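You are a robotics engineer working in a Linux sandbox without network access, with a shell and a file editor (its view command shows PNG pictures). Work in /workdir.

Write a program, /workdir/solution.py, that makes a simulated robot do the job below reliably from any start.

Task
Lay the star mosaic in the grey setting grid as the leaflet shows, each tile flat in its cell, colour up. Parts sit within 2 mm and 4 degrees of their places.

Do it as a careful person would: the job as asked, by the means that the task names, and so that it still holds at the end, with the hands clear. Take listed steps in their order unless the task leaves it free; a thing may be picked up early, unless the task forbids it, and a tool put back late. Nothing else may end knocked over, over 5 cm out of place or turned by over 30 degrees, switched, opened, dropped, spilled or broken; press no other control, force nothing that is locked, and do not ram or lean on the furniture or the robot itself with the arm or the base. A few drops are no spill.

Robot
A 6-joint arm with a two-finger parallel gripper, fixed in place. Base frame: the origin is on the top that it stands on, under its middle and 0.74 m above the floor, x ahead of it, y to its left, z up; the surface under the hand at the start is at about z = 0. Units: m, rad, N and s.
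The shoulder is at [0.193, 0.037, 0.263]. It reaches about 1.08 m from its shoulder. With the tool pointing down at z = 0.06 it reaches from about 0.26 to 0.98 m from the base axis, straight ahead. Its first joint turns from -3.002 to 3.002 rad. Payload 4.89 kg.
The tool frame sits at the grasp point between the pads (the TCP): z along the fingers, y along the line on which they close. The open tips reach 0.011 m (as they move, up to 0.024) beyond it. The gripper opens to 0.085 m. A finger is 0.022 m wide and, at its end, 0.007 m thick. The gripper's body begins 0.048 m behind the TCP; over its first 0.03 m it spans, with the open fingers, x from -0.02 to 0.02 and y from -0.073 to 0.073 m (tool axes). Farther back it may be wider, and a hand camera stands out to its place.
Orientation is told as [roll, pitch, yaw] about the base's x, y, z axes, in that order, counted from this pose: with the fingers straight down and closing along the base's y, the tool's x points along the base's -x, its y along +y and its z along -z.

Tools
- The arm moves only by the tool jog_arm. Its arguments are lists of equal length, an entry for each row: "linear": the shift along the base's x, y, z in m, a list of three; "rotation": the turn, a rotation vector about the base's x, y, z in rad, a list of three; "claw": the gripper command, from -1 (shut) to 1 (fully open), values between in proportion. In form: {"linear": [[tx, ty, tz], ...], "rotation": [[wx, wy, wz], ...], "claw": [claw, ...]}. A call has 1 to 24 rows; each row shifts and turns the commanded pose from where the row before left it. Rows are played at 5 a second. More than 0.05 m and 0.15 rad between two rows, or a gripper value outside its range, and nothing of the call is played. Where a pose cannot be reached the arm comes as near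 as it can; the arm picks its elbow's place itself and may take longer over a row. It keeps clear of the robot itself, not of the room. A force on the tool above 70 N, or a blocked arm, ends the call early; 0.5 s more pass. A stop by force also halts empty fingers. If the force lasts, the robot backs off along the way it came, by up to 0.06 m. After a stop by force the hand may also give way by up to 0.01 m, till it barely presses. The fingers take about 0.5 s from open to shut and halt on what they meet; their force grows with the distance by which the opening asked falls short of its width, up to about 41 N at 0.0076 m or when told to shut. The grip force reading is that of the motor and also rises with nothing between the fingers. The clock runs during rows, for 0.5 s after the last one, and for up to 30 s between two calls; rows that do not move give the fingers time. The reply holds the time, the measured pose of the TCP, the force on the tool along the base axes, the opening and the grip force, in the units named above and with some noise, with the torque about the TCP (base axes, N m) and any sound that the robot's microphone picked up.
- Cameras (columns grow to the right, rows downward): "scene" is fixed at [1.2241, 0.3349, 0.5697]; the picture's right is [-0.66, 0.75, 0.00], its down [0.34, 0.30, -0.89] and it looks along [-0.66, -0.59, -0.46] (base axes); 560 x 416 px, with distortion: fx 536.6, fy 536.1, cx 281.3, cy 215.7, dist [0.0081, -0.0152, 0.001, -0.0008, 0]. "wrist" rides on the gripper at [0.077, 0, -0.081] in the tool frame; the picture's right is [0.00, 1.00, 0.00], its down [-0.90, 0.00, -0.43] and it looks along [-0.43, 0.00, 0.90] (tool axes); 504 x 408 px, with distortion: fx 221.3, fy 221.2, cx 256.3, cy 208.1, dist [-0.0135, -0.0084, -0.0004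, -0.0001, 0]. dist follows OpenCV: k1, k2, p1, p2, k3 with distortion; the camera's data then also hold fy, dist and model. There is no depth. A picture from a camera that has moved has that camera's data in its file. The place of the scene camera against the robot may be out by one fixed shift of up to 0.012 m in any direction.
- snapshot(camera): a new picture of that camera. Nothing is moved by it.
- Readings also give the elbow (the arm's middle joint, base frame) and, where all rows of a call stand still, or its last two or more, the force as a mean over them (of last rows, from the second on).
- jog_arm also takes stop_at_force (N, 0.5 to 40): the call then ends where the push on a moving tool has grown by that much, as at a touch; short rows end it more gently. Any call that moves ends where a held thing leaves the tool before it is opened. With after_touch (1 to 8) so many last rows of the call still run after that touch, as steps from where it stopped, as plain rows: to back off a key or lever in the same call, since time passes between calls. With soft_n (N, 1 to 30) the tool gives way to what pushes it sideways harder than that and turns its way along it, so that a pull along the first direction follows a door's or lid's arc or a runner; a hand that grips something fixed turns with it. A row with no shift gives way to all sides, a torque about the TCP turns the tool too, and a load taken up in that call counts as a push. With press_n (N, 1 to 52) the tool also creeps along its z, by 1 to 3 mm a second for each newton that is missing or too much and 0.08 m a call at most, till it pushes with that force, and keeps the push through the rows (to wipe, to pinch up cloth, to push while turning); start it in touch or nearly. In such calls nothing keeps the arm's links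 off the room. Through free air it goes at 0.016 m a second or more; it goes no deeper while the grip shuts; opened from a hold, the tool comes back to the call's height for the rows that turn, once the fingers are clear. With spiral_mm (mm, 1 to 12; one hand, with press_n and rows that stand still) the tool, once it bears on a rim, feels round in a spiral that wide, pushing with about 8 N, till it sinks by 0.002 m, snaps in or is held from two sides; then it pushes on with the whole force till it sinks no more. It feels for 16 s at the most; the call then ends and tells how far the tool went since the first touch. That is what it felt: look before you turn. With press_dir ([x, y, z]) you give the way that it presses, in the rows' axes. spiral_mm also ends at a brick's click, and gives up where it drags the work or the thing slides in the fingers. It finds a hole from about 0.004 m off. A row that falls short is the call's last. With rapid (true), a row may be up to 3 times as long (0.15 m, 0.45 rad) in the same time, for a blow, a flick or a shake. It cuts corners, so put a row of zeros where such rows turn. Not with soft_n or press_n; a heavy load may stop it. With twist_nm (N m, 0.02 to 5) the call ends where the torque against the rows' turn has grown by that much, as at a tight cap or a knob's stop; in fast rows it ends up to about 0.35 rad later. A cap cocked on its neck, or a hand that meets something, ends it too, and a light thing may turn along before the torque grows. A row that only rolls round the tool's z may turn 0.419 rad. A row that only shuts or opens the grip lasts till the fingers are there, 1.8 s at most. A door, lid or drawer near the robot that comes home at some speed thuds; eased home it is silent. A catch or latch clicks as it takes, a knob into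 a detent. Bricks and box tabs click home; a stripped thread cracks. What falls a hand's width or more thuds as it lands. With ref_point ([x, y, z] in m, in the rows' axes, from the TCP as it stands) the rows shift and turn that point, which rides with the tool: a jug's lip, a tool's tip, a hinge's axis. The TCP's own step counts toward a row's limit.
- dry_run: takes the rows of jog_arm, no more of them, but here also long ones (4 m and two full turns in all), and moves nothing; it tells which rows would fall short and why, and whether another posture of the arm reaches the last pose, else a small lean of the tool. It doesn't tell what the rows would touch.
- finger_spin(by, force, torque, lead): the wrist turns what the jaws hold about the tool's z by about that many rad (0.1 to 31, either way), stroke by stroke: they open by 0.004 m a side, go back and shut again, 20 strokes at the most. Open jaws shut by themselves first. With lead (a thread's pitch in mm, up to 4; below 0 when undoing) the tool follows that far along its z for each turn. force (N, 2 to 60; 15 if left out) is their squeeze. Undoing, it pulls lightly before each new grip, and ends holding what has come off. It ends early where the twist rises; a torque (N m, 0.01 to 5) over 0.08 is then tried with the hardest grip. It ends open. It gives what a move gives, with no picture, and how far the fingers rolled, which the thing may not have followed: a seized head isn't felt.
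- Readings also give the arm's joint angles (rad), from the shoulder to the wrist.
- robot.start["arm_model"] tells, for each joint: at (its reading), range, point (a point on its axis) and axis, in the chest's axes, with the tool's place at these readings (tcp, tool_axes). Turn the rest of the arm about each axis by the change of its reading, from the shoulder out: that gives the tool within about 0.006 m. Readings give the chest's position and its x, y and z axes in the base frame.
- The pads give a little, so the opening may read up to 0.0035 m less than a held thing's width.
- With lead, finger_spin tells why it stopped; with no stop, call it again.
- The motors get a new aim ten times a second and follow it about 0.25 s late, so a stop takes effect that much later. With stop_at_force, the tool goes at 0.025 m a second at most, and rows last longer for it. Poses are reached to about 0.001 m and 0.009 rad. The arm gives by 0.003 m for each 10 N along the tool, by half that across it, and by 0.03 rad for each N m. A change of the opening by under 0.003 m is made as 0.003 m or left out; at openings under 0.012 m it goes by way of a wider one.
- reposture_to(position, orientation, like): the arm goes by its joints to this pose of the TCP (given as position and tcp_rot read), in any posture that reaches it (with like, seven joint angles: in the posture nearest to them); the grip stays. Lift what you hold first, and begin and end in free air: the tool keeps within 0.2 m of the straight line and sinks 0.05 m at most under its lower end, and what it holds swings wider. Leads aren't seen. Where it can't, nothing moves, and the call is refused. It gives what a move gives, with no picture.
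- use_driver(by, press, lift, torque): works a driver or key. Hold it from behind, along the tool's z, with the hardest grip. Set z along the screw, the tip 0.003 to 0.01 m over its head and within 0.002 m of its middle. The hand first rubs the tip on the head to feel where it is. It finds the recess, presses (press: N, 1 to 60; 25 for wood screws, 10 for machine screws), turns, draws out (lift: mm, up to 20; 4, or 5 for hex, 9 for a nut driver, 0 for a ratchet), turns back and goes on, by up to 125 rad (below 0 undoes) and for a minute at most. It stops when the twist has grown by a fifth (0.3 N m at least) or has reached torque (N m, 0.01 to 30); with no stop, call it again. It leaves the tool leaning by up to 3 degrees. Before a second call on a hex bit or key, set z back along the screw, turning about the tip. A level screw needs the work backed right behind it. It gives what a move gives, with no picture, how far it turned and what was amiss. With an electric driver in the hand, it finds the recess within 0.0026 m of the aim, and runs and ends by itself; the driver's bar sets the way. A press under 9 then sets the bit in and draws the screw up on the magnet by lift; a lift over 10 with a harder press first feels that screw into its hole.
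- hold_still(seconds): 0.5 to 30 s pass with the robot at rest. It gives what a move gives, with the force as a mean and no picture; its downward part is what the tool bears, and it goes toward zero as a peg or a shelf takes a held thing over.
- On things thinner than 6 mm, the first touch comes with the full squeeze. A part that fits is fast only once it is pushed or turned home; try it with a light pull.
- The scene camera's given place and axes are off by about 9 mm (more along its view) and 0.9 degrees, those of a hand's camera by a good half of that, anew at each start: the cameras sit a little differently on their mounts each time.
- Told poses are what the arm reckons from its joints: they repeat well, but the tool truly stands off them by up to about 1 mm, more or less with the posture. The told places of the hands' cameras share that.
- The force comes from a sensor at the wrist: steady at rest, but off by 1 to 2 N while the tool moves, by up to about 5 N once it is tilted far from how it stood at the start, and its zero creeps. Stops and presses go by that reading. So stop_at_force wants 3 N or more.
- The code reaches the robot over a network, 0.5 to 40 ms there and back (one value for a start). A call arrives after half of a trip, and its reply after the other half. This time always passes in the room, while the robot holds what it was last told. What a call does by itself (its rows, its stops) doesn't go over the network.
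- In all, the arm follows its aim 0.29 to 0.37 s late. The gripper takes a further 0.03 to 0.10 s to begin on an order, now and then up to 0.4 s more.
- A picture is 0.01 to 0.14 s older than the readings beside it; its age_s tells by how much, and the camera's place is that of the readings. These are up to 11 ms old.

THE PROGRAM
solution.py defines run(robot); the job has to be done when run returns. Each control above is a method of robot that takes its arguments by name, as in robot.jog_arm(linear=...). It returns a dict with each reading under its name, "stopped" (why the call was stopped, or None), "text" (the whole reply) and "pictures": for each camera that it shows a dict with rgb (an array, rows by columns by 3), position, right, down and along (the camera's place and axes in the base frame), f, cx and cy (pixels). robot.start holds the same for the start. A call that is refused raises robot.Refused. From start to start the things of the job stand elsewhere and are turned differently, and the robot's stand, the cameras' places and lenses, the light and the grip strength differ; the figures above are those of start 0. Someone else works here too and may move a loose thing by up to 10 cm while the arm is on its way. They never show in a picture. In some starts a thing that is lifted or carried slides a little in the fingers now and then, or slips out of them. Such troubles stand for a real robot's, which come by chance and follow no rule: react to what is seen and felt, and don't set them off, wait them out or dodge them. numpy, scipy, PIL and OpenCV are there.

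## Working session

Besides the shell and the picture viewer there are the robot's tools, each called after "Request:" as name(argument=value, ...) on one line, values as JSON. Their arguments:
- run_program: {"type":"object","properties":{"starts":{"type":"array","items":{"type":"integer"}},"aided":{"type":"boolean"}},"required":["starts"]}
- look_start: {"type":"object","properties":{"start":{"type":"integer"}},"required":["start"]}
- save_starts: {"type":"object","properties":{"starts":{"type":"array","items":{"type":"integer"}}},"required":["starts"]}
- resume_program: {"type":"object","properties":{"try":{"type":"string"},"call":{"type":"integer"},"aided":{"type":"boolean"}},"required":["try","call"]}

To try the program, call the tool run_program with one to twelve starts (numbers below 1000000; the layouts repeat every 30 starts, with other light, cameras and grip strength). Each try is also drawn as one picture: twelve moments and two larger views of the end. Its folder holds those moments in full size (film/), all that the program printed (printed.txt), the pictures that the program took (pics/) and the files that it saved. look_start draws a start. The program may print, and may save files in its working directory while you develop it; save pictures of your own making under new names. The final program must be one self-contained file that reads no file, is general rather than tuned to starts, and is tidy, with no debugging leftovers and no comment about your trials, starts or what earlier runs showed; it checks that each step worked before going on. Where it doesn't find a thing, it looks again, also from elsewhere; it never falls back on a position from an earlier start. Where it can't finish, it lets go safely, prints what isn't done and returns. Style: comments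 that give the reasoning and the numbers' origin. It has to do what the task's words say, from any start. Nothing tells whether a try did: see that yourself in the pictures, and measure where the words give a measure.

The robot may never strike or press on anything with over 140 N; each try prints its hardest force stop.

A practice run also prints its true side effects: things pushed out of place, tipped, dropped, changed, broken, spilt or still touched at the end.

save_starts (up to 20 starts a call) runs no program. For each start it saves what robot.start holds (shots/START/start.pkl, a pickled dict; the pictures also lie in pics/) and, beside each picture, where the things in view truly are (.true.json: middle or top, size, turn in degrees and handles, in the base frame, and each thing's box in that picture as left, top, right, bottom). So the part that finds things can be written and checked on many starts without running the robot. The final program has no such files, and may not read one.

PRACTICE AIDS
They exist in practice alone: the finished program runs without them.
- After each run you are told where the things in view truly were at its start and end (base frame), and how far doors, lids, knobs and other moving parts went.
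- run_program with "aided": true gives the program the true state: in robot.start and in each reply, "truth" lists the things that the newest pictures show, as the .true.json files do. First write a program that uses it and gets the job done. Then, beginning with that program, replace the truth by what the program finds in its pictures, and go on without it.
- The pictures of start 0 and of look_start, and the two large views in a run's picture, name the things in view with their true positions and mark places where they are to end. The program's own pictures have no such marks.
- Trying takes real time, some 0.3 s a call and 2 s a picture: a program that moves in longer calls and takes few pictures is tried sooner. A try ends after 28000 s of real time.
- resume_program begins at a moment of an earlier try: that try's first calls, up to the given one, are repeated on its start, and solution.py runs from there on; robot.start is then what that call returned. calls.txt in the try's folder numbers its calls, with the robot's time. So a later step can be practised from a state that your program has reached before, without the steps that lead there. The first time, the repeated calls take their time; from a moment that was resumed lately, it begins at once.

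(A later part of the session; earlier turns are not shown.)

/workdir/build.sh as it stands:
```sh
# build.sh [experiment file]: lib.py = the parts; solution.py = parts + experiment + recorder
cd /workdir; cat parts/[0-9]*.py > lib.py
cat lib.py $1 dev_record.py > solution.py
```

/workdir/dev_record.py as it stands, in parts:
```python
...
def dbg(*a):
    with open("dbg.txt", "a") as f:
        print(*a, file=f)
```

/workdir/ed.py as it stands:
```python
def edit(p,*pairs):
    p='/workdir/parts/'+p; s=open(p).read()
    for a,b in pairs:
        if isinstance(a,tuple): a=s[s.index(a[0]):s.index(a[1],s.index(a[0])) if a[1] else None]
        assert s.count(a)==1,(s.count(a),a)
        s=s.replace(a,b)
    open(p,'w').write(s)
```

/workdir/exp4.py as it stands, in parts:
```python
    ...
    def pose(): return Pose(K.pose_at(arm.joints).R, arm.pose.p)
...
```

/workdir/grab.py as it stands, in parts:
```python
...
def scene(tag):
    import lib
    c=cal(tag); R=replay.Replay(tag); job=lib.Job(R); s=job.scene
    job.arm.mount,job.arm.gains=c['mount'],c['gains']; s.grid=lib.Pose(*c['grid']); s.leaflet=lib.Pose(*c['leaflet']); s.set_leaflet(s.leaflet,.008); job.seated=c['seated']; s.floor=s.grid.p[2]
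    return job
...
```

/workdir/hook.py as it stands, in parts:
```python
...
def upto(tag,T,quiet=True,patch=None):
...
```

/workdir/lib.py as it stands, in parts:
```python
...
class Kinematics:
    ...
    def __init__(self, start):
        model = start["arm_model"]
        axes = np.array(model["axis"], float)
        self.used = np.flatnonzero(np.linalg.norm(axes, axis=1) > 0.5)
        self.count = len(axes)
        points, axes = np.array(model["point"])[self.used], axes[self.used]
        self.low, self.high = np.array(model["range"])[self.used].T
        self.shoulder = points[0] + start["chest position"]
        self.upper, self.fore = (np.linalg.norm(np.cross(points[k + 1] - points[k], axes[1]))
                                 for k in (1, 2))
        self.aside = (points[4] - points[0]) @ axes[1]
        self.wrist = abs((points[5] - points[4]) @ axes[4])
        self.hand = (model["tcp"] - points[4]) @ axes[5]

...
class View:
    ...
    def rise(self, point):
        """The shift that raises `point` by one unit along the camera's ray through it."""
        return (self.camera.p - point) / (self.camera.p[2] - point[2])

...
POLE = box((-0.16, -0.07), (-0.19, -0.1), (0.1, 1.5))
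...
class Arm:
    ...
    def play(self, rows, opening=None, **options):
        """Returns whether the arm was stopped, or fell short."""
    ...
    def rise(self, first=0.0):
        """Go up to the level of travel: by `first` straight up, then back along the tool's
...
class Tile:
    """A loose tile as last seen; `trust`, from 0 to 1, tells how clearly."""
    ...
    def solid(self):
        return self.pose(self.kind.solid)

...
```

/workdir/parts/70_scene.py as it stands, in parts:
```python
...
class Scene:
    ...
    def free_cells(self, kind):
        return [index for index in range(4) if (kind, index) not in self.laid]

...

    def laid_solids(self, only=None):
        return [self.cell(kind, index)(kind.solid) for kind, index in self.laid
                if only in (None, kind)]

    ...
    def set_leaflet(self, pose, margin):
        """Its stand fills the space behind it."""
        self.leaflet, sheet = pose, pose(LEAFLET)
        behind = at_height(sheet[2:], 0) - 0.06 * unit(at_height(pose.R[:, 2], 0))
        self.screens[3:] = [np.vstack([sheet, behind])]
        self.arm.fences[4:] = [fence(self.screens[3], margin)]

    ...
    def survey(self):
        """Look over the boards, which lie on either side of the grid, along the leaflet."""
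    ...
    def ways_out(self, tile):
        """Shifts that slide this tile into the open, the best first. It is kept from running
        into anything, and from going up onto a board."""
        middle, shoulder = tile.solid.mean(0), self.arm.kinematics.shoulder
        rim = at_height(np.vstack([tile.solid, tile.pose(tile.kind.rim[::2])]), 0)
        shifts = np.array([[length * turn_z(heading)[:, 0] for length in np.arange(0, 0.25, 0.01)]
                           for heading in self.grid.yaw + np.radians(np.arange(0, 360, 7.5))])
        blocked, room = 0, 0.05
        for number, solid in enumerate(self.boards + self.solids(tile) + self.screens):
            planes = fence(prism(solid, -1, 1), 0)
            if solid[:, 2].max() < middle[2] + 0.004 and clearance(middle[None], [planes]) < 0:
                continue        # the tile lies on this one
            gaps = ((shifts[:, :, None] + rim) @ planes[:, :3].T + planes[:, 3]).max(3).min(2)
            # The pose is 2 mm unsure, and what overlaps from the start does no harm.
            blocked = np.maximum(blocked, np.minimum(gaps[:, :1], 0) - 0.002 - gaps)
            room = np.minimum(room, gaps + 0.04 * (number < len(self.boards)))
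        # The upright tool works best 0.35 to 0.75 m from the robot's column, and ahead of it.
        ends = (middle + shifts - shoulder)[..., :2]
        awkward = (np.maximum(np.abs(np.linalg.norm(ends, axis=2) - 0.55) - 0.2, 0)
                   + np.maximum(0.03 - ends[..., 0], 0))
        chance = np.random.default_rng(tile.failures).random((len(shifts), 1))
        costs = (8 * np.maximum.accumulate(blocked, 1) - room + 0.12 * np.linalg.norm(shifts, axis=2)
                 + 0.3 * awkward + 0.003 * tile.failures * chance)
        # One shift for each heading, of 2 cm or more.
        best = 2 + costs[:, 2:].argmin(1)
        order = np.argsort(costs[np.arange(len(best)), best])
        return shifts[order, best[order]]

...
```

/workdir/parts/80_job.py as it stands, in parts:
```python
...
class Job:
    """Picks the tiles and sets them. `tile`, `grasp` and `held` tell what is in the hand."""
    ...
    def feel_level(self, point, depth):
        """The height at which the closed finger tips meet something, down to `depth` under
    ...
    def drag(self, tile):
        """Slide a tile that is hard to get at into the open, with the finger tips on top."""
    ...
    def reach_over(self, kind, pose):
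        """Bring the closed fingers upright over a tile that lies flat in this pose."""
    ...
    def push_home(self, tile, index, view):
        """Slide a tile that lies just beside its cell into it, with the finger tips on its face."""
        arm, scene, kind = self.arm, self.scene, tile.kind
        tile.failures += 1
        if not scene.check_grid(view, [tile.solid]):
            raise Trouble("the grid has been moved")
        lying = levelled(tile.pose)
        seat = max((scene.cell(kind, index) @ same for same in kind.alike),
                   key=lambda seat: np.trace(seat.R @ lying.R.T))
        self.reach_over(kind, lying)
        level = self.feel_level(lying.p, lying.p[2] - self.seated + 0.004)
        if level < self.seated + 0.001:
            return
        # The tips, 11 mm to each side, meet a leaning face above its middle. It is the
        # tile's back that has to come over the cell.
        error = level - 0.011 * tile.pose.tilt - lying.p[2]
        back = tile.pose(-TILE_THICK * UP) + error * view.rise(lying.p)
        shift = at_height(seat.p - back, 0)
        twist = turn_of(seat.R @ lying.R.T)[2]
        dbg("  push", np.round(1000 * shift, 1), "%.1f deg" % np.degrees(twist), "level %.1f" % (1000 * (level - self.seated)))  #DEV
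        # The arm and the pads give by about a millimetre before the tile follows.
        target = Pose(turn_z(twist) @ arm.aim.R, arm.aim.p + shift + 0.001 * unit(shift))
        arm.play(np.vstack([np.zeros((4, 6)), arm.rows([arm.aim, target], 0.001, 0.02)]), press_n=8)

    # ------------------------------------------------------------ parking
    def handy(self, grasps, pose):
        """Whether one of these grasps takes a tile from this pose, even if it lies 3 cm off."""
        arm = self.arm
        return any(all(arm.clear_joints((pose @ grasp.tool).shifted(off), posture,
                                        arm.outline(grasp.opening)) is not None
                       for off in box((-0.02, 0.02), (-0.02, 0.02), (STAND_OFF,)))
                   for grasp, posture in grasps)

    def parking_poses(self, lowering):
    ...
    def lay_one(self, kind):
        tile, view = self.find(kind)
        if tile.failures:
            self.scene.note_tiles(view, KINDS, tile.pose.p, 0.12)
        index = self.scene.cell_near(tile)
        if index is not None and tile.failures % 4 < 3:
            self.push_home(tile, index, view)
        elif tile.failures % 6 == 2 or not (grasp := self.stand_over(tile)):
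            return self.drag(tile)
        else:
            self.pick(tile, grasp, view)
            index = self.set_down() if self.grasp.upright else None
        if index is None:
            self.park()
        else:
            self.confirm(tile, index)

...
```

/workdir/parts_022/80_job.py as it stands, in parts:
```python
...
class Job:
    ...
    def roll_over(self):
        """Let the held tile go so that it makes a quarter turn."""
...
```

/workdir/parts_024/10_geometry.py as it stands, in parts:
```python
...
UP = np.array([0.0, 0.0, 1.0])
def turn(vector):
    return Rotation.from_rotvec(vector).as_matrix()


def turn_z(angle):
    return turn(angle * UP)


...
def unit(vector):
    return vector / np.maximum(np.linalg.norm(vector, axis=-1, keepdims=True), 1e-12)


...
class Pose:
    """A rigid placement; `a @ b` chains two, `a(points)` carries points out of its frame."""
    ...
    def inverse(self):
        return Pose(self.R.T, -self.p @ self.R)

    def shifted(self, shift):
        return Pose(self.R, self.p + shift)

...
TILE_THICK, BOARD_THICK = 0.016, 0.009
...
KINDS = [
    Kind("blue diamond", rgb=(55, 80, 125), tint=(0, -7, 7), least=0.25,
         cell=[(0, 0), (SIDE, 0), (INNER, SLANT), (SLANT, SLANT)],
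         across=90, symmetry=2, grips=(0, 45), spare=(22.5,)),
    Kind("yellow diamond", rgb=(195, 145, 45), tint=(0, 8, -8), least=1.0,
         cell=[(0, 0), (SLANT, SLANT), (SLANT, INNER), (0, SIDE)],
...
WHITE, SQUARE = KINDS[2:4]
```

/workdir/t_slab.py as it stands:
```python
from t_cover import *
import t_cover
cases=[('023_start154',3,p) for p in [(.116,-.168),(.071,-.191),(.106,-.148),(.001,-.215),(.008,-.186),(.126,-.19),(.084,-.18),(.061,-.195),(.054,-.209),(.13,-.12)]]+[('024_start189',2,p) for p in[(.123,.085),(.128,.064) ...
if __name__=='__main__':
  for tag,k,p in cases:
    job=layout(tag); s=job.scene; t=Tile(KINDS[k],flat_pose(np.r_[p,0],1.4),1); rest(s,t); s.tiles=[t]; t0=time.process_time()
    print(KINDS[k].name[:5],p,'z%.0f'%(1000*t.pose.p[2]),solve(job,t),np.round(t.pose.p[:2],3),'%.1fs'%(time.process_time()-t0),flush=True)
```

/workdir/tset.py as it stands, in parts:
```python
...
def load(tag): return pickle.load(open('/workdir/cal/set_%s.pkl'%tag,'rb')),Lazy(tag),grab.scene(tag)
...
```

```bash
cd /workdir; export OMP_NUM_THREADS=1; cat > /tmp/e.py <<'EOF'
from ed import edit
edit('70_scene.py',
(('''        # The upright tool works best''','''        chance ='''),
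'''        # The upright tool works best 0.35 to 0.75 m from the robot's column, ahead of it,
        # and 0.4 m or more from the pole.
        reach, apart = (np.linalg.norm((middle + shifts - point)[..., :2], axis=2)
                        for point in (shoulder, POLE.mean(0)))
        awkward = sum(np.maximum(excess, 0) for excess in (
            np.abs(reach - 0.55) - 0.2, (shoulder - middle - shifts)[..., 0] + 0.03, 0.4 - apart))
'''))
EOF
python /tmp/e.py; sh build.sh; sed -i 's/for tag,k,p in cases:/for tag,k,p in cases[int(sys.argv[1]):]:/' t_slab.py; timeout 580 python t_slab.py 14; cat dev_record.py; grep -n "^\(9[23][0-9]\|8[0-4][0-9]\) " runs/023_start154/calls.txt | head -3; timeout 100 python t_calls.py 023_start154 1316 1350 | cut -c1-170 | grep -v dry;  timeout 100 python t_calls.py 023_start151 1138 1160 | cut -c1-170 | grep -v dry
```

```text
green (-0.006, -0.378) z16 dF [ 0.033 -0.523] 1.7s
green (-0.003, -0.336) z16 dF [-0.02  -0.535] 1.5s
green (-0.049, -0.329) z16 xx! [-0.049 -0.329] 3.7s
green (-0.002, -0.331) z16 dF [ 0.032 -0.518] 1.9s


class Recorder:
    def __init__(s, robot):
        s.r = robot; s.start = robot.start; s.Refused = robot.Refused
        s.f = open("log.pkl", "wb"); s.put(("start", {}, s.strip(robot.start)))
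    def put(s, e):
        import pickle
        pickle.dump(e, s.f); s.f.flush()
    def strip(s, r):
        r = dict(r)
        if "pictures" in r:
            r["pictures"] = {k: {**v, "rgb": cv2.imencode(".png", v["rgb"], [cv2.IMWRITE_PNG_COMPRESSION, 1])[1]} for k, v in r["pictures"].items()}
        return r
    def __getattr__(s, name):
        def call(**kw):
            try:
                r = getattr(s.r, name)(**kw)
            except s.Refused as e:
                s.put((name, kw, {"refused": str(e)})); raise
            s.put((name, kw, s.strip(r)))
            return r
        return call
    def mark(s, *a):
        s.put(("mark", {}, a))
    def save(s):
        s.f.close()


_run = run
def run(robot):
    rec = Recorder(robot)
    try:
        _run(rec)
    finally:
        rec.save()


def dbg(*a):
    with open("dbg.txt", "a") as f:
        print(*a, file=f)
800:800 1262.2 s snapshot
801:801 1263.9 s dry_run
802:802 1269.4 s jog_arm
829 1316.6 jog 2 [0. 0. 0.] {} -> [ 0.4767 -0.3428  0.0751] [ 0.   -0.01 -3.02] F [0.1, 0.0, -0.5] w 0.0147 None
830 1318.1 jog 4 [ 0.1  0.  11.2] {} -> [ 0.4765 -0.3426  0.0864] [ 0.   -0.01 -3.02] F [0.0, -0.1, -1.1] w 0.0147 None
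832 1319.8 jog 4 [-27.2  -3.4  71.3] {} -> [ 0.4495 -0.3461  0.1576] [-0.    0.   -3.02] F [0.2, -0.1, -1.3] w 0.0851 None
833 snapshot
835 1326.0 jog 24 [17.2 -4.6 -4.9] {} -> [ 0.4668 -0.3508  0.1521] [ 0.06  0.16 -0.38] F [-0.1, 0.1, -0.5] w 0.0851 None
836 1330.7 jog 20 [12.2 -0.4 -3.9] {} -> [ 0.479  -0.3509  0.1486] [ 0.2  -0.22  1.67] F [-0.3, -0.4, -0.6] w 0.0851 None
837 snapshot
839 1334.2 jog 6 [-15.5   4.3 -21.8] {} -> [ 0.4635 -0.347   0.1273] [-0.   -0.    1.67] F [0.4, -0.1, -0.5] w 0.0077 None
840 1337.8 jog 9 [  0.    0.1 -50. ] {'stop_at_force': 4} -> [ 0.4633 -0.3472  0.0773] [-0.   -0.    1.67] F [0.3, 0.2, -0.6] w 0.0077 None
841 1339.9 jog 14 [  0.   0. -24.] {'stop_at_force': 4} -> [ 0.4637 -0.3476  0.0681] [-0.   -0.    1.67] F [-0.1, -0.1, -0.3] w 0.0077 stopped in row 8: the force on the 
842 1341.0 jog 2 [ 0.   0.  -1.5] {} -> [ 0.4633 -0.3471  0.0681] [-0.    0.    1.67] F [0.4, -1.2, 1.7] w 0.0077 None
843 1345.1 jog 15 [-40.1 -69.2   0. ] {'stop_at_force': 7} -> [ 0.4229 -0.416   0.0662] [-0.   -0.    1.67] F [0.2, 0.1, -1.0] w 0.0077 None
844 1346.6 jog 4 [ 0.   0.  19.3] {} -> [ 0.423  -0.4158  0.0855] [-0.   -0.    1.67] F [-0.1, 0.2, -1.2] w 0.0077 None
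726 1138.1 jog 2 [0. 0. 0.] {} -> [ 0.5034 -0.0515  0.0743] [ 0.    0.   -0.03] F [-0.4, -0.1, 0.0] w 0.0089 None
727 1139.3 jog 2 [0. 0. 0.] {} -> [ 0.5034 -0.0515  0.0742] [ 0.    0.   -0.03] F [-0.1, -0.5, -0.1] w 0.0149 None
728 1140.7 jog 4 [ 0.   0.  12.1] {} -> [ 0.5031 -0.0514  0.0858] [ 0.    0.   -0.03] F [0.2, 0.6, -0.6] w 0.0149 None
730 1142.3 jog 4 [27.6 -0.9 71.5] {} -> [ 0.5307 -0.0521  0.1581] [ 0.    0.   -0.03] F [-0.6, 0.4, -0.8] w 0.0852 None
731 snapshot
733 1148.2 jog 22 [-48.1  -8.2  -8.3] {} -> [ 0.4828 -0.0606  0.1502] [ 0.    0.   -2.38] F [0.4, 0.0, -0.4] w 0.0852 None
734 snapshot
736 1149.8 jog 2 [ 20.5  11.4 -23.3] {} -> [ 0.5037 -0.049   0.1256] [ 0.    0.   -2.39] F [-0.5, 0.0, -0.6] w 0.0089 None
737 1153.3 jog 9 [ -0.1   0.  -50. ] {'stop_at_force': 4} -> [ 0.5036 -0.0488  0.0765] [ 0.    0.   -2.39] F [-0.2, 0.2, -0.1] w 0.0089 None
738 1155.0 jog 14 [  0.   0. -24.] {'stop_at_force': 4} -> [ 0.5039 -0.049   0.0705] [ 0.    0.   -2.39] F [-0.1, 0.1, -0.2] w 0.0089 stopped in row 6: the force on the t
739 1156.0 jog 2 [ 0.   0.  -1.5] {} -> [ 0.5039 -0.049   0.0702] [ 0.    0.   -2.39] F [-0.1, -0.1, 2.6] w 0.0089 None
740 1157.1 jog 18 [-22.8  97.4   0. ] {'stop_at_force': 7} -> [ 0.5025 -0.0449  0.0695] [ 0.    0.   -2.39] F [0.0, -0.2, -0.1] w 0.0089 stopped in row 3: the force on th
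741 1158.5 jog 4 [-0.1  0.  16.8] {} -> [ 0.502  -0.0445  0.0858] [ 0.    0.   -2.39] F [-0.1, -0.3, -0.8] w 0.0089 None
743 1160.0 jog 3 [-20.3 -11.7  64.4] {} -> [ 0.4818 -0.0566  0.1494] [-0.   -0.   -2.39] F [-0.1, -0.4, -0.6] w 0.0847 None
744 snapshot
```

```bash
cd /workdir; export OMP_NUM_THREADS=1; sed -n '/^class Kind/,$p' parts/10_geometry.py; grep -n "def levelled" -A12 parts/*.py | cut -d- -f3-; sed -n 843,848p runs/023_start154/calls.txt
```

```text
class Kind:
    """One sort of tile. Its frame lies in the middle of the coloured face, z out of it, y
    across it. `tint` weighs red, green and blue so that greys give 0 and its colour about 1
    more than wood or table; under the likeness `least` a patch cannot be of this kind.
    `spare` grips only serve to fetch a tile, since they hold it less firmly."""

    def __init__(self, name, rgb, tint, least, cell, across, symmetry, grips, spare=()):
        self.name, self.rgb, self.least = name, np.array(rgb, float), least
        self.tint = None if tint is None else np.array(tint, np.float32)
        corners = at_height(cell, 0.0)
        normals = np.cross(unit(np.roll(corners, -1, 0) - corners), UP)
        before = np.roll(normals, 1, 0)
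        corners -= JOINT / 2 * (normals + before) / (1 + (normals * before).sum(1))[:, None]
        axes = turn_z(np.radians(across - 90))
        corners = corners @ axes
        middle = (corners.max(0) + corners.min(0)) / 2
        self.corners = corners - middle
        self.solid = np.vstack([self.corners, self.corners - TILE_THICK * UP])
        self.normals = np.vstack([UP, -UP, normals @ axes])     # of face, back and sides
        self.radius = np.linalg.norm(self.corners, axis=1).max()
        self.rim, self.outward = rim_of(self.corners, 0.004, 0.004)
        # Each cell is given as the pose of a tile seated in it.
        first = Pose(axes, axes @ middle + TILE_THICK * UP)
        self.cells = [Pose(quarter, np.zeros(3)) @ first for quarter in QUARTERS]
        self.alike = [flat_pose(np.zeros(3), 2 * np.pi * k / symmetry) for k in range(symmetry)]
        axis = unit(self.corners[0]) if len(grips) > 1 else np.array([0.0, 1.0, 0.0])
        self.turned_over = Pose(turn(np.pi * axis), -TILE_THICK * UP)
        self.grips, self.spare = ([side_grip(self.corners, degrees + flip)
                                   for flip in (0, 180) for degrees in group]
                                  for group in (grips, spare))
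        self.spare += [face_grip(self.corners, side) for side in (1, -1)]

    def apart(self, pose, other):
        """How far a corner has to go at most between two poses of such a tile."""
        return min(np.linalg.norm((pose @ same)(self.corners) - other(self.corners), axis=1).max()
                   for same in self.alike)


# The leaflet's steps 2 to 6, each with its cell in the first quarter (corners anticlockwise).
# In its view from above, blue lies anticlockwise of each axis and yellow clockwise of it.
KINDS = [
    Kind("blue diamond", rgb=(55, 80, 125), tint=(0, -7, 7), least=0.25,
         cell=[(0, 0), (SIDE, 0), (INNER, SLANT), (SLANT, SLANT)],
         across=90, symmetry=2, grips=(0, 45), spare=(22.5,)),
    Kind("yellow diamond", rgb=(195, 145, 45), tint=(0, 8, -8), least=1.0,
         cell=[(0, 0), (SLANT, SLANT), (SLANT, INNER), (0, SIDE)],
         across=135, symmetry=2, grips=(0, 45), spare=(22.5,)),
    Kind("white triangle", rgb=(200, 190, 165), tint=None, least=0.0,
         cell=[(SIDE, 0), (INNER, -SLANT), (INNER, SLANT)],
         across=0, symmetry=1, grips=(0,), spare=(45, 90, 135)),
    Kind("red square", rgb=(150, 55, 45), tint=(6, -8, 2), least=0.55,
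         cell=[(SLANT, SLANT), (INNER, SLANT), (INNER, INNER), (SLANT, INNER)],
         across=0, symmetry=4, grips=(0, 90)),
    Kind("green bar", rgb=(60, 100, 70), tint=(-6, 9, -3), least=0.25,
         cell=[(INNER, -INNER), (OUTER, -INNER), (OUTER, OUTER), (INNER, OUTER)],
         across=0, symmetry=2, grips=(0,)),
]
WHITE, SQUARE = KINDS[2:4]
parts/10_geometry.py:94:def levelled(pose):
    """The nearest pose that lies flat."""
    axis = np.cross(pose.R[:, 2], UP)
    angle = np.arctan2(np.linalg.norm(axis), pose.R[2, 2])
    return Pose(turn(unit(axis) * angle) @ pose.R, pose.p)


# ---------------------------------------------------------------- the hand (maker's figures)
TOOL_DOWN = np.diag([-1.0, 1.0, -1.0])
MAX_OPENING = 0.085
PAD_HALF, PAD_THICK, PAD_LONG = 0.011, 0.007, 0.0375
CAMERA_LEAN = np.arcsin(0.43)
CAMERA_ON_TOOL = Pose(turn([0, -CAMERA_LEAN, 0]) @ turn_z(np.pi / 2), [0.077, 0, -0.0806])
843 1345.1 s jog_arm
844 1346.6 s jog_arm
845 1346.7 s dry_run
846 1352.2 s jog_arm
847 1356.9 s jog_arm
848 1356.9 s snapshot
```

```bash
cd /workdir; export OMP_NUM_THREADS=1; cat > /tmp/e.py <<'EOF'
from ed import edit
edit('10_geometry.py',('WHITE, SQUARE = KINDS[2:4]','WHITE, SQUARE, BAR = KINDS[2:]'))
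edit('70_scene.py',
('''    def laid_solids(self''','''    def cell_holding(self, tile):
        """If this is a bar that lies in a cell on its side or its face, that cell's pose."""
        if tile.kind is BAR and tile.pose.tilt > 0.5:
            for cell in (self.cell(BAR, index) for index in self.free_cells(BAR)):
                off = cell.inverse()(tile.solid.mean(0)) + TILE_THICK / 2 * UP
                if np.all(np.abs(off) < (0.025, 0.012, 0.012)):
                    return cell
        return None

    def laid_solids(self'''))
edit('80_job.py',
('''    # ------------------------------------------------------------ parking
''','''    def roll_over(self, tile, cell):
        """A bar that lies the wrong way up in its cell leaves no room for a finger. When the
        tips rub outward over it, it tips over the rib and makes a quarter turn."""
        arm = self.arm
        tile.failures += 1
        outward = cell.R[:, 1] * np.sign(cell.R[:, 1] @ (cell.p - self.scene.grid.p))
        start = cell.shifted(0.006 * (outward + UP))
        self.reach_over(BAR, start)
        level = self.feel_level(start.p, 0.01)
        dbg("  roll over, level %.1f" % (1000 * level))  #DEV
        self.rub(arm.aim.shifted(0.028 * outward), 6)
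        dbg("  rolled", np.round(1000 * (arm.pose.p - start.p)), arm.force)  #DEV
        arm.rise()

    def rub(self, target, force):
        """Go slowly to `target` with the finger tips pressed on what is under them."""
        rows = self.arm.rows([self.arm.aim, target], 0.001, 0.02)
        self.arm.play(np.vstack([np.zeros((4, 6)), rows]), press_n=force)

    # ------------------------------------------------------------ parking
'''),
('''        target = Pose(turn_z(twist) @ arm.aim.R, arm.aim.p + shift + 0.001 * unit(shift))
        arm.play(np.vstack([np.zeros((4, 6)), arm.rows([arm.aim, target], 0.001, 0.02)]), press_n=8)
''','''        self.rub(Pose(turn_z(twist) @ arm.aim.R, arm.aim.p + shift + 0.001 * unit(shift)), 8)
'''),
('''            return self.drag(tile)
''','''            cell = self.scene.cell_holding(tile)
            return self.roll_over(tile, cell) if cell else self.drag(tile)
'''))
EOF
python /tmp/e.py; cat > mkres.py <<'EOF'
"""mkres.py tag T out: an experiment that restores the state at robot time T, for resume_program"""
import sys,hook,pickle,base64,replay,numpy as np
tag,T=sys.argv[1],int(sys.argv[2])
m,job,views=hook.upto(tag,T); s,a=job.scene,job.arm; st=replay.load(tag)[0][2]
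d=dict(model=st['arm_model'],mount=a.mount,gains=a.gains,grid=(s.grid.R,s.grid.p),leaflet=(s.leaflet.R,s.leaflet.p),floor=s.floor,seated=job.seated,boards=s.boards,
 laid=[(m.KINDS.index(k),i) for k,i in s.laid],tiles=[(m.KINDS.index(t.kind),t.pose.R,t.pose.p,t.trust) for t in s.tiles],chest=st['chest position'])
open(sys.argv[3],'w').write('''

import pickle, base64
_D = pickle.loads(base64.b64decode(%r))
_init = Job.__init__
def _restore(self, robot):
    robot.start = {**robot.start, "arm_model": _D["model"], "chest position": _D["chest"]}
    _init(self, robot)
def _prepare(self, start):
    s, a = self.scene, self.arm
    a.mount, a.gains, s.grid, s.floor, self.seated, s.boards = _D["mount"], _D["gains"], Pose(*_D["grid"]), _D["floor"], _D["seated"], _D["boards"]
    s.set_leaflet(Pose(*_D["leaflet"]), 0.008)
    s.laid = [(KINDS[k], i) for k, i in _D["laid"]]
    s.tiles = [Tile(KINDS[k], Pose(R, p), t) for k, R, p, t in _D["tiles"]]
    a.asked = a.opening
    a.rise(); s.survey()
Job.__init__, Job.prepare = _restore, _prepare
''' % base64.b64encode(pickle.dumps(d)))
EOF
(timeout 1500 python mkres.py 023_start151 1160 res151.py > /tmp/r151.txt 2>&1 &); timeout 575 python mkres.py 023_start154 1320 res154.py; cat /tmp/r151.txt; ls -la res15*
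```

```text
time
time
-rw-r--r-- 1 agent agent 5021 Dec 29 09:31 res151.py
-rw-r--r-- 1 agent agent 3589 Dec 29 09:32 res154.py
```

```bash
cd /workdir; sh build.sh res154.py
```

```text
(no output)
```

Request:
resume_program(try="023_start154", call=844)

```text
start 154: the program ran to its end; ended at 2460 s after 484 calls; force stops 0; side effects: none; picture: runs/025_start154/film.png
truly, at the start (base frame, m): mosaic setting grid middle [0.454, -0.256, 0.014], turned 97.0 degrees; diamond tile middle [0.646, -0.325, 0.017], turned -178.0 degrees; diamond tile middle [0.71, -0.43, 0.017], turned 177.0 degrees; diamond tile middle [0.77, -0.173, 0.014], turned -66.0 degrees; diamond tile middle [0.838, -0.43, 0.017], turned 179.0 degrees; diamond tile middle [0.646, -0.43, 0.017], turned -178.0 degrees; diamond tile middle [0.71, -0.325, 0.017], turned 177.0 degrees; diamond tile middle [0.774, -0.43, 0.017], turned -179.0 degrees; diamond tile middle [0.838, -0.325, 0.017], turned 179.0 degrees; triangle tile middle [0.651, -0.224, 0.017], turned -178.0 degrees; triangle tile middle [0.636, -0.148, 0.008], turned -83.0 degrees; triangle tile middle [0.887, -0.483, 0.013], turned 0.0 degrees; triangle tile middle [0.742, -0.232, 0.017], turned 88.0 degrees; square tile middle [0.13, -0.245, 0.017], turned 171.0 degrees; square tile middle [0.004, -0.302, 0.013], turned 160.0 degrees; square tile middle [0.005, -0.373, 0.013], turned 102.0 degrees
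truly, at the end (base frame, m): mosaic setting grid middle [0.455, -0.256, 0.014], turned 97.0 degrees; diamond tile middle [0.433, -0.22, 0.032], turned -150.0 degrees; diamond tile middle [0.476, -0.294, 0.032], turned -151.0 degrees; diamond tile middle [0.492, -0.235, 0.032], turned -60.0 degrees; diamond tile middle [0.418, -0.277, 0.032], turned 120.0 degrees; diamond tile middle [0.495, -0.267, 0.032], turned -105.0 degrees; diamond tile middle [0.443, -0.298, 0.032], turned 165.0 degrees; diamond tile middle [0.413, -0.245, 0.032], turned 75.0 degrees; diamond tile middle [0.466, -0.215, 0.032], turned 165.0 degrees; triangle tile middle [0.516, -0.248, 0.032], turned 7.0 degrees; triangle tile middle [0.446, -0.194, 0.032], turned 97.0 degrees; triangle tile middle [0.463, -0.319, 0.032], turned -84.0 degrees; triangle tile middle [0.392, -0.264, 0.032], turned -173.0 degrees; square tile middle [0.502, -0.194, 0.032], turned -172.0 degrees; square tile middle [0.393, -0.208, 0.032], turned 97.0 degrees; square tile middle [0.517, -0.304, 0.032], turned -173.0 degrees
Stopped, as no further green bar is to be found. Not laid: 1 x green bar
```

```bash
cd /workdir; ls; ls runs | tail -20; wc -l parts/*.py; tail -60 runs/025_start154/dbg.txt
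```

```text
build.sh
cal
dev_record.py
ed.py
exp1.py
exp2.py
exp3.py
exp4.py
exp5.py
exp6.py
exp7.py
exp8.py
explore_lib.py
gfit.py
gfit2.py
gfit3.py
grab.py
hook.py
k.py
lib.py
mkres.py
mkset.py
mont.py
nb.py
parts
parts_017
parts_018
parts_019
parts_020
parts_021
parts_021b
parts_022
parts_023
parts_024
pics
replay.py
res151.py
res154.py
runs
shots
sm.py
sm2.py
solution.py
start0
t_board.py
t_body.py
t_cal.py
t_cal2.py
t_calls.py
t_cover.py
t_crop.py
t_dry.py
t_edge.py
t_end.py
t_fit.py
t_g.py
t_ghost.py
t_grasp.py
t_hue.py
t_land.py
t_land2.py
t_leaf.py
t_ms.py
t_nb.py
t_new.py
t_new2.py
t_new3.py
t_pics.py
t_rep.py
t_rep2.py
t_roll.py
t_room.py
t_short.py
t_slab.py
t_slips.py
t_snaps.py
t_survey.py
t_tile.py
t_white.py
t_white2.py
t_why.py
t_x.py
t_z.py
t_zoom.py
truth.py
tset.py
v
023_start156
023_start158
023_start160
023_start161
023_start163
023_start164
023_start165
024_start181
024_start182
024_start187
024_start189
024_start192
024_start196
024_start197
024_start199
024_start202
024_start204
024_start206
024_start209
025_start154
   255 parts/10_geometry.py
    78 parts/20_kinematics.py
   150 parts/30_view.py
   178 parts/40_grid.py
   327 parts/45_tiles.py
   236 parts/50_arm.py
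   188 parts/60_grasps.py
   414 parts/70_scene.py
   586 parts/80_job.py
  2412 total
   body 0.43 n1 tilt 90 low 0 | settled 0.00 n0 0.43
   body 0.39 n1 tilt 47 low 80 | settled 0.00 n0 0.34
  GONE
   note body 0.52 [ 0.018 -0.737  0.022]
   note body 0.52 [-0.022 -0.74   0.022]
   note body 0.52 [-0.377 -0.44   0.022]
   note body 0.37 [-0.38  -0.41   0.022]
   note body 0.30 [0.169 0.26  0.022]
   note body 0.65 [0.146 0.26  0.022]
   note body 0.42 [0.369 0.262 0.022]
green bar at [0.15  0.268 0.036] t=2357 f0 0.46
   body 0.46 n1 tilt 90 low 9 | settled 0.00 n0 0.46
   body 0.43 n1 tilt 90 low 3 | settled 0.00 n0 0.43
   body 0.39 n2 tilt 142 low 70 | settled 0.00 n0 0.42
   body 0.39 n2 tilt 180 low 9 | settled 0.00 n0 0.39
   body 0.39 n2 tilt 103 low 89 | settled 0.00 n0 0.42
   body 0.39 n2 tilt 90 low 0 | settled 0.00 n0 0.39
   body 0.39 n2 tilt 90 low 9 | settled 0.00 n0 0.39
   body 0.38 n3 tilt 84 low 78 | settled 0.00 n2 0.41
   body 0.37 n3 tilt 48 low 64 | settled 0.00 n3 0.40
   body 0.40 n3 tilt 180 low 6 | settled 0.00 n0 0.40
  GONE
   note body 0.37 [0.672 0.239 0.022]
   note body 0.37 [0.645 0.239 0.022]
   note body 0.47 [0.527 0.261 0.022]
   note body 0.52 [0.437 0.261 0.022]
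   note body 0.50 [0.505 0.261 0.022]
   note body 0.48 [0.48  0.261 0.022]
   note body 0.50 [0.457 0.261 0.022]
   note body 0.53 [0.52  0.426 0.022]
   note body 0.53 [0.485 0.426 0.022]
   note body 0.49 [0.717 0.853 0.022]
   note body 0.50 [0.692 0.831 0.022]
   note body 0.54 [0.705 0.361 0.022]
   note body 0.43 [0.785 0.376 0.022]
   note body 0.41 [0.895 0.338 0.022]
   note body 0.47 [0.715 0.468 0.022]
   note body 0.51 [0.581 1.006 0.022]
   note body 0.48 [0.526 0.448 0.022]
   note body 0.47 [0.581 0.478 0.022]
   note body 0.53 [0.228 0.521 0.022]
   note body 0.50 [0.496 1.011 0.022]
   note body 0.50 [0.508 0.963 0.022]
   note body 0.45 [0.471 0.936 0.022]
   note body 0.56 [0.053 0.525 0.022]
   note body 0.37 [-0.167  0.71   0.022]
green bar at [-0.004  0.581  0.07 ] t=2422 f0 0.39
   body 0.47 n1 tilt 167 low -3 | settled 0.00 n0 0.50
   body 0.46 n1 tilt 90 low 9 | settled 0.00 n0 0.46
   body 0.44 n1 tilt 90 low -0 | settled 0.00 n0 0.44
   body 0.43 n1 tilt 90 low 1 | settled 0.00 n0 0.43
   body 0.39 n2 tilt 180 low 6 | settled 0.00 n0 0.39
   body 0.40 n2 tilt 90 low 9 | settled 0.00 n0 0.40
   body 0.38 n3 tilt 79 low 104 | settled 0.00 n0 0.41
   body 0.38 n3 tilt 97 low 83 | settled 0.00 n0 0.39
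   body 0.38 n3 tilt 96 low 82 | settled 0.00 n0 0.39
   body 0.38 n3 tilt 54 low 104 | settled 0.00 n3 0.41
   body 0.38 n3 tilt 107 low 105 | settled 0.00 n0 0.41
   body 0.37 n3 tilt 49 low 123 | settled 0.00 n3 0.40
  GONE
```

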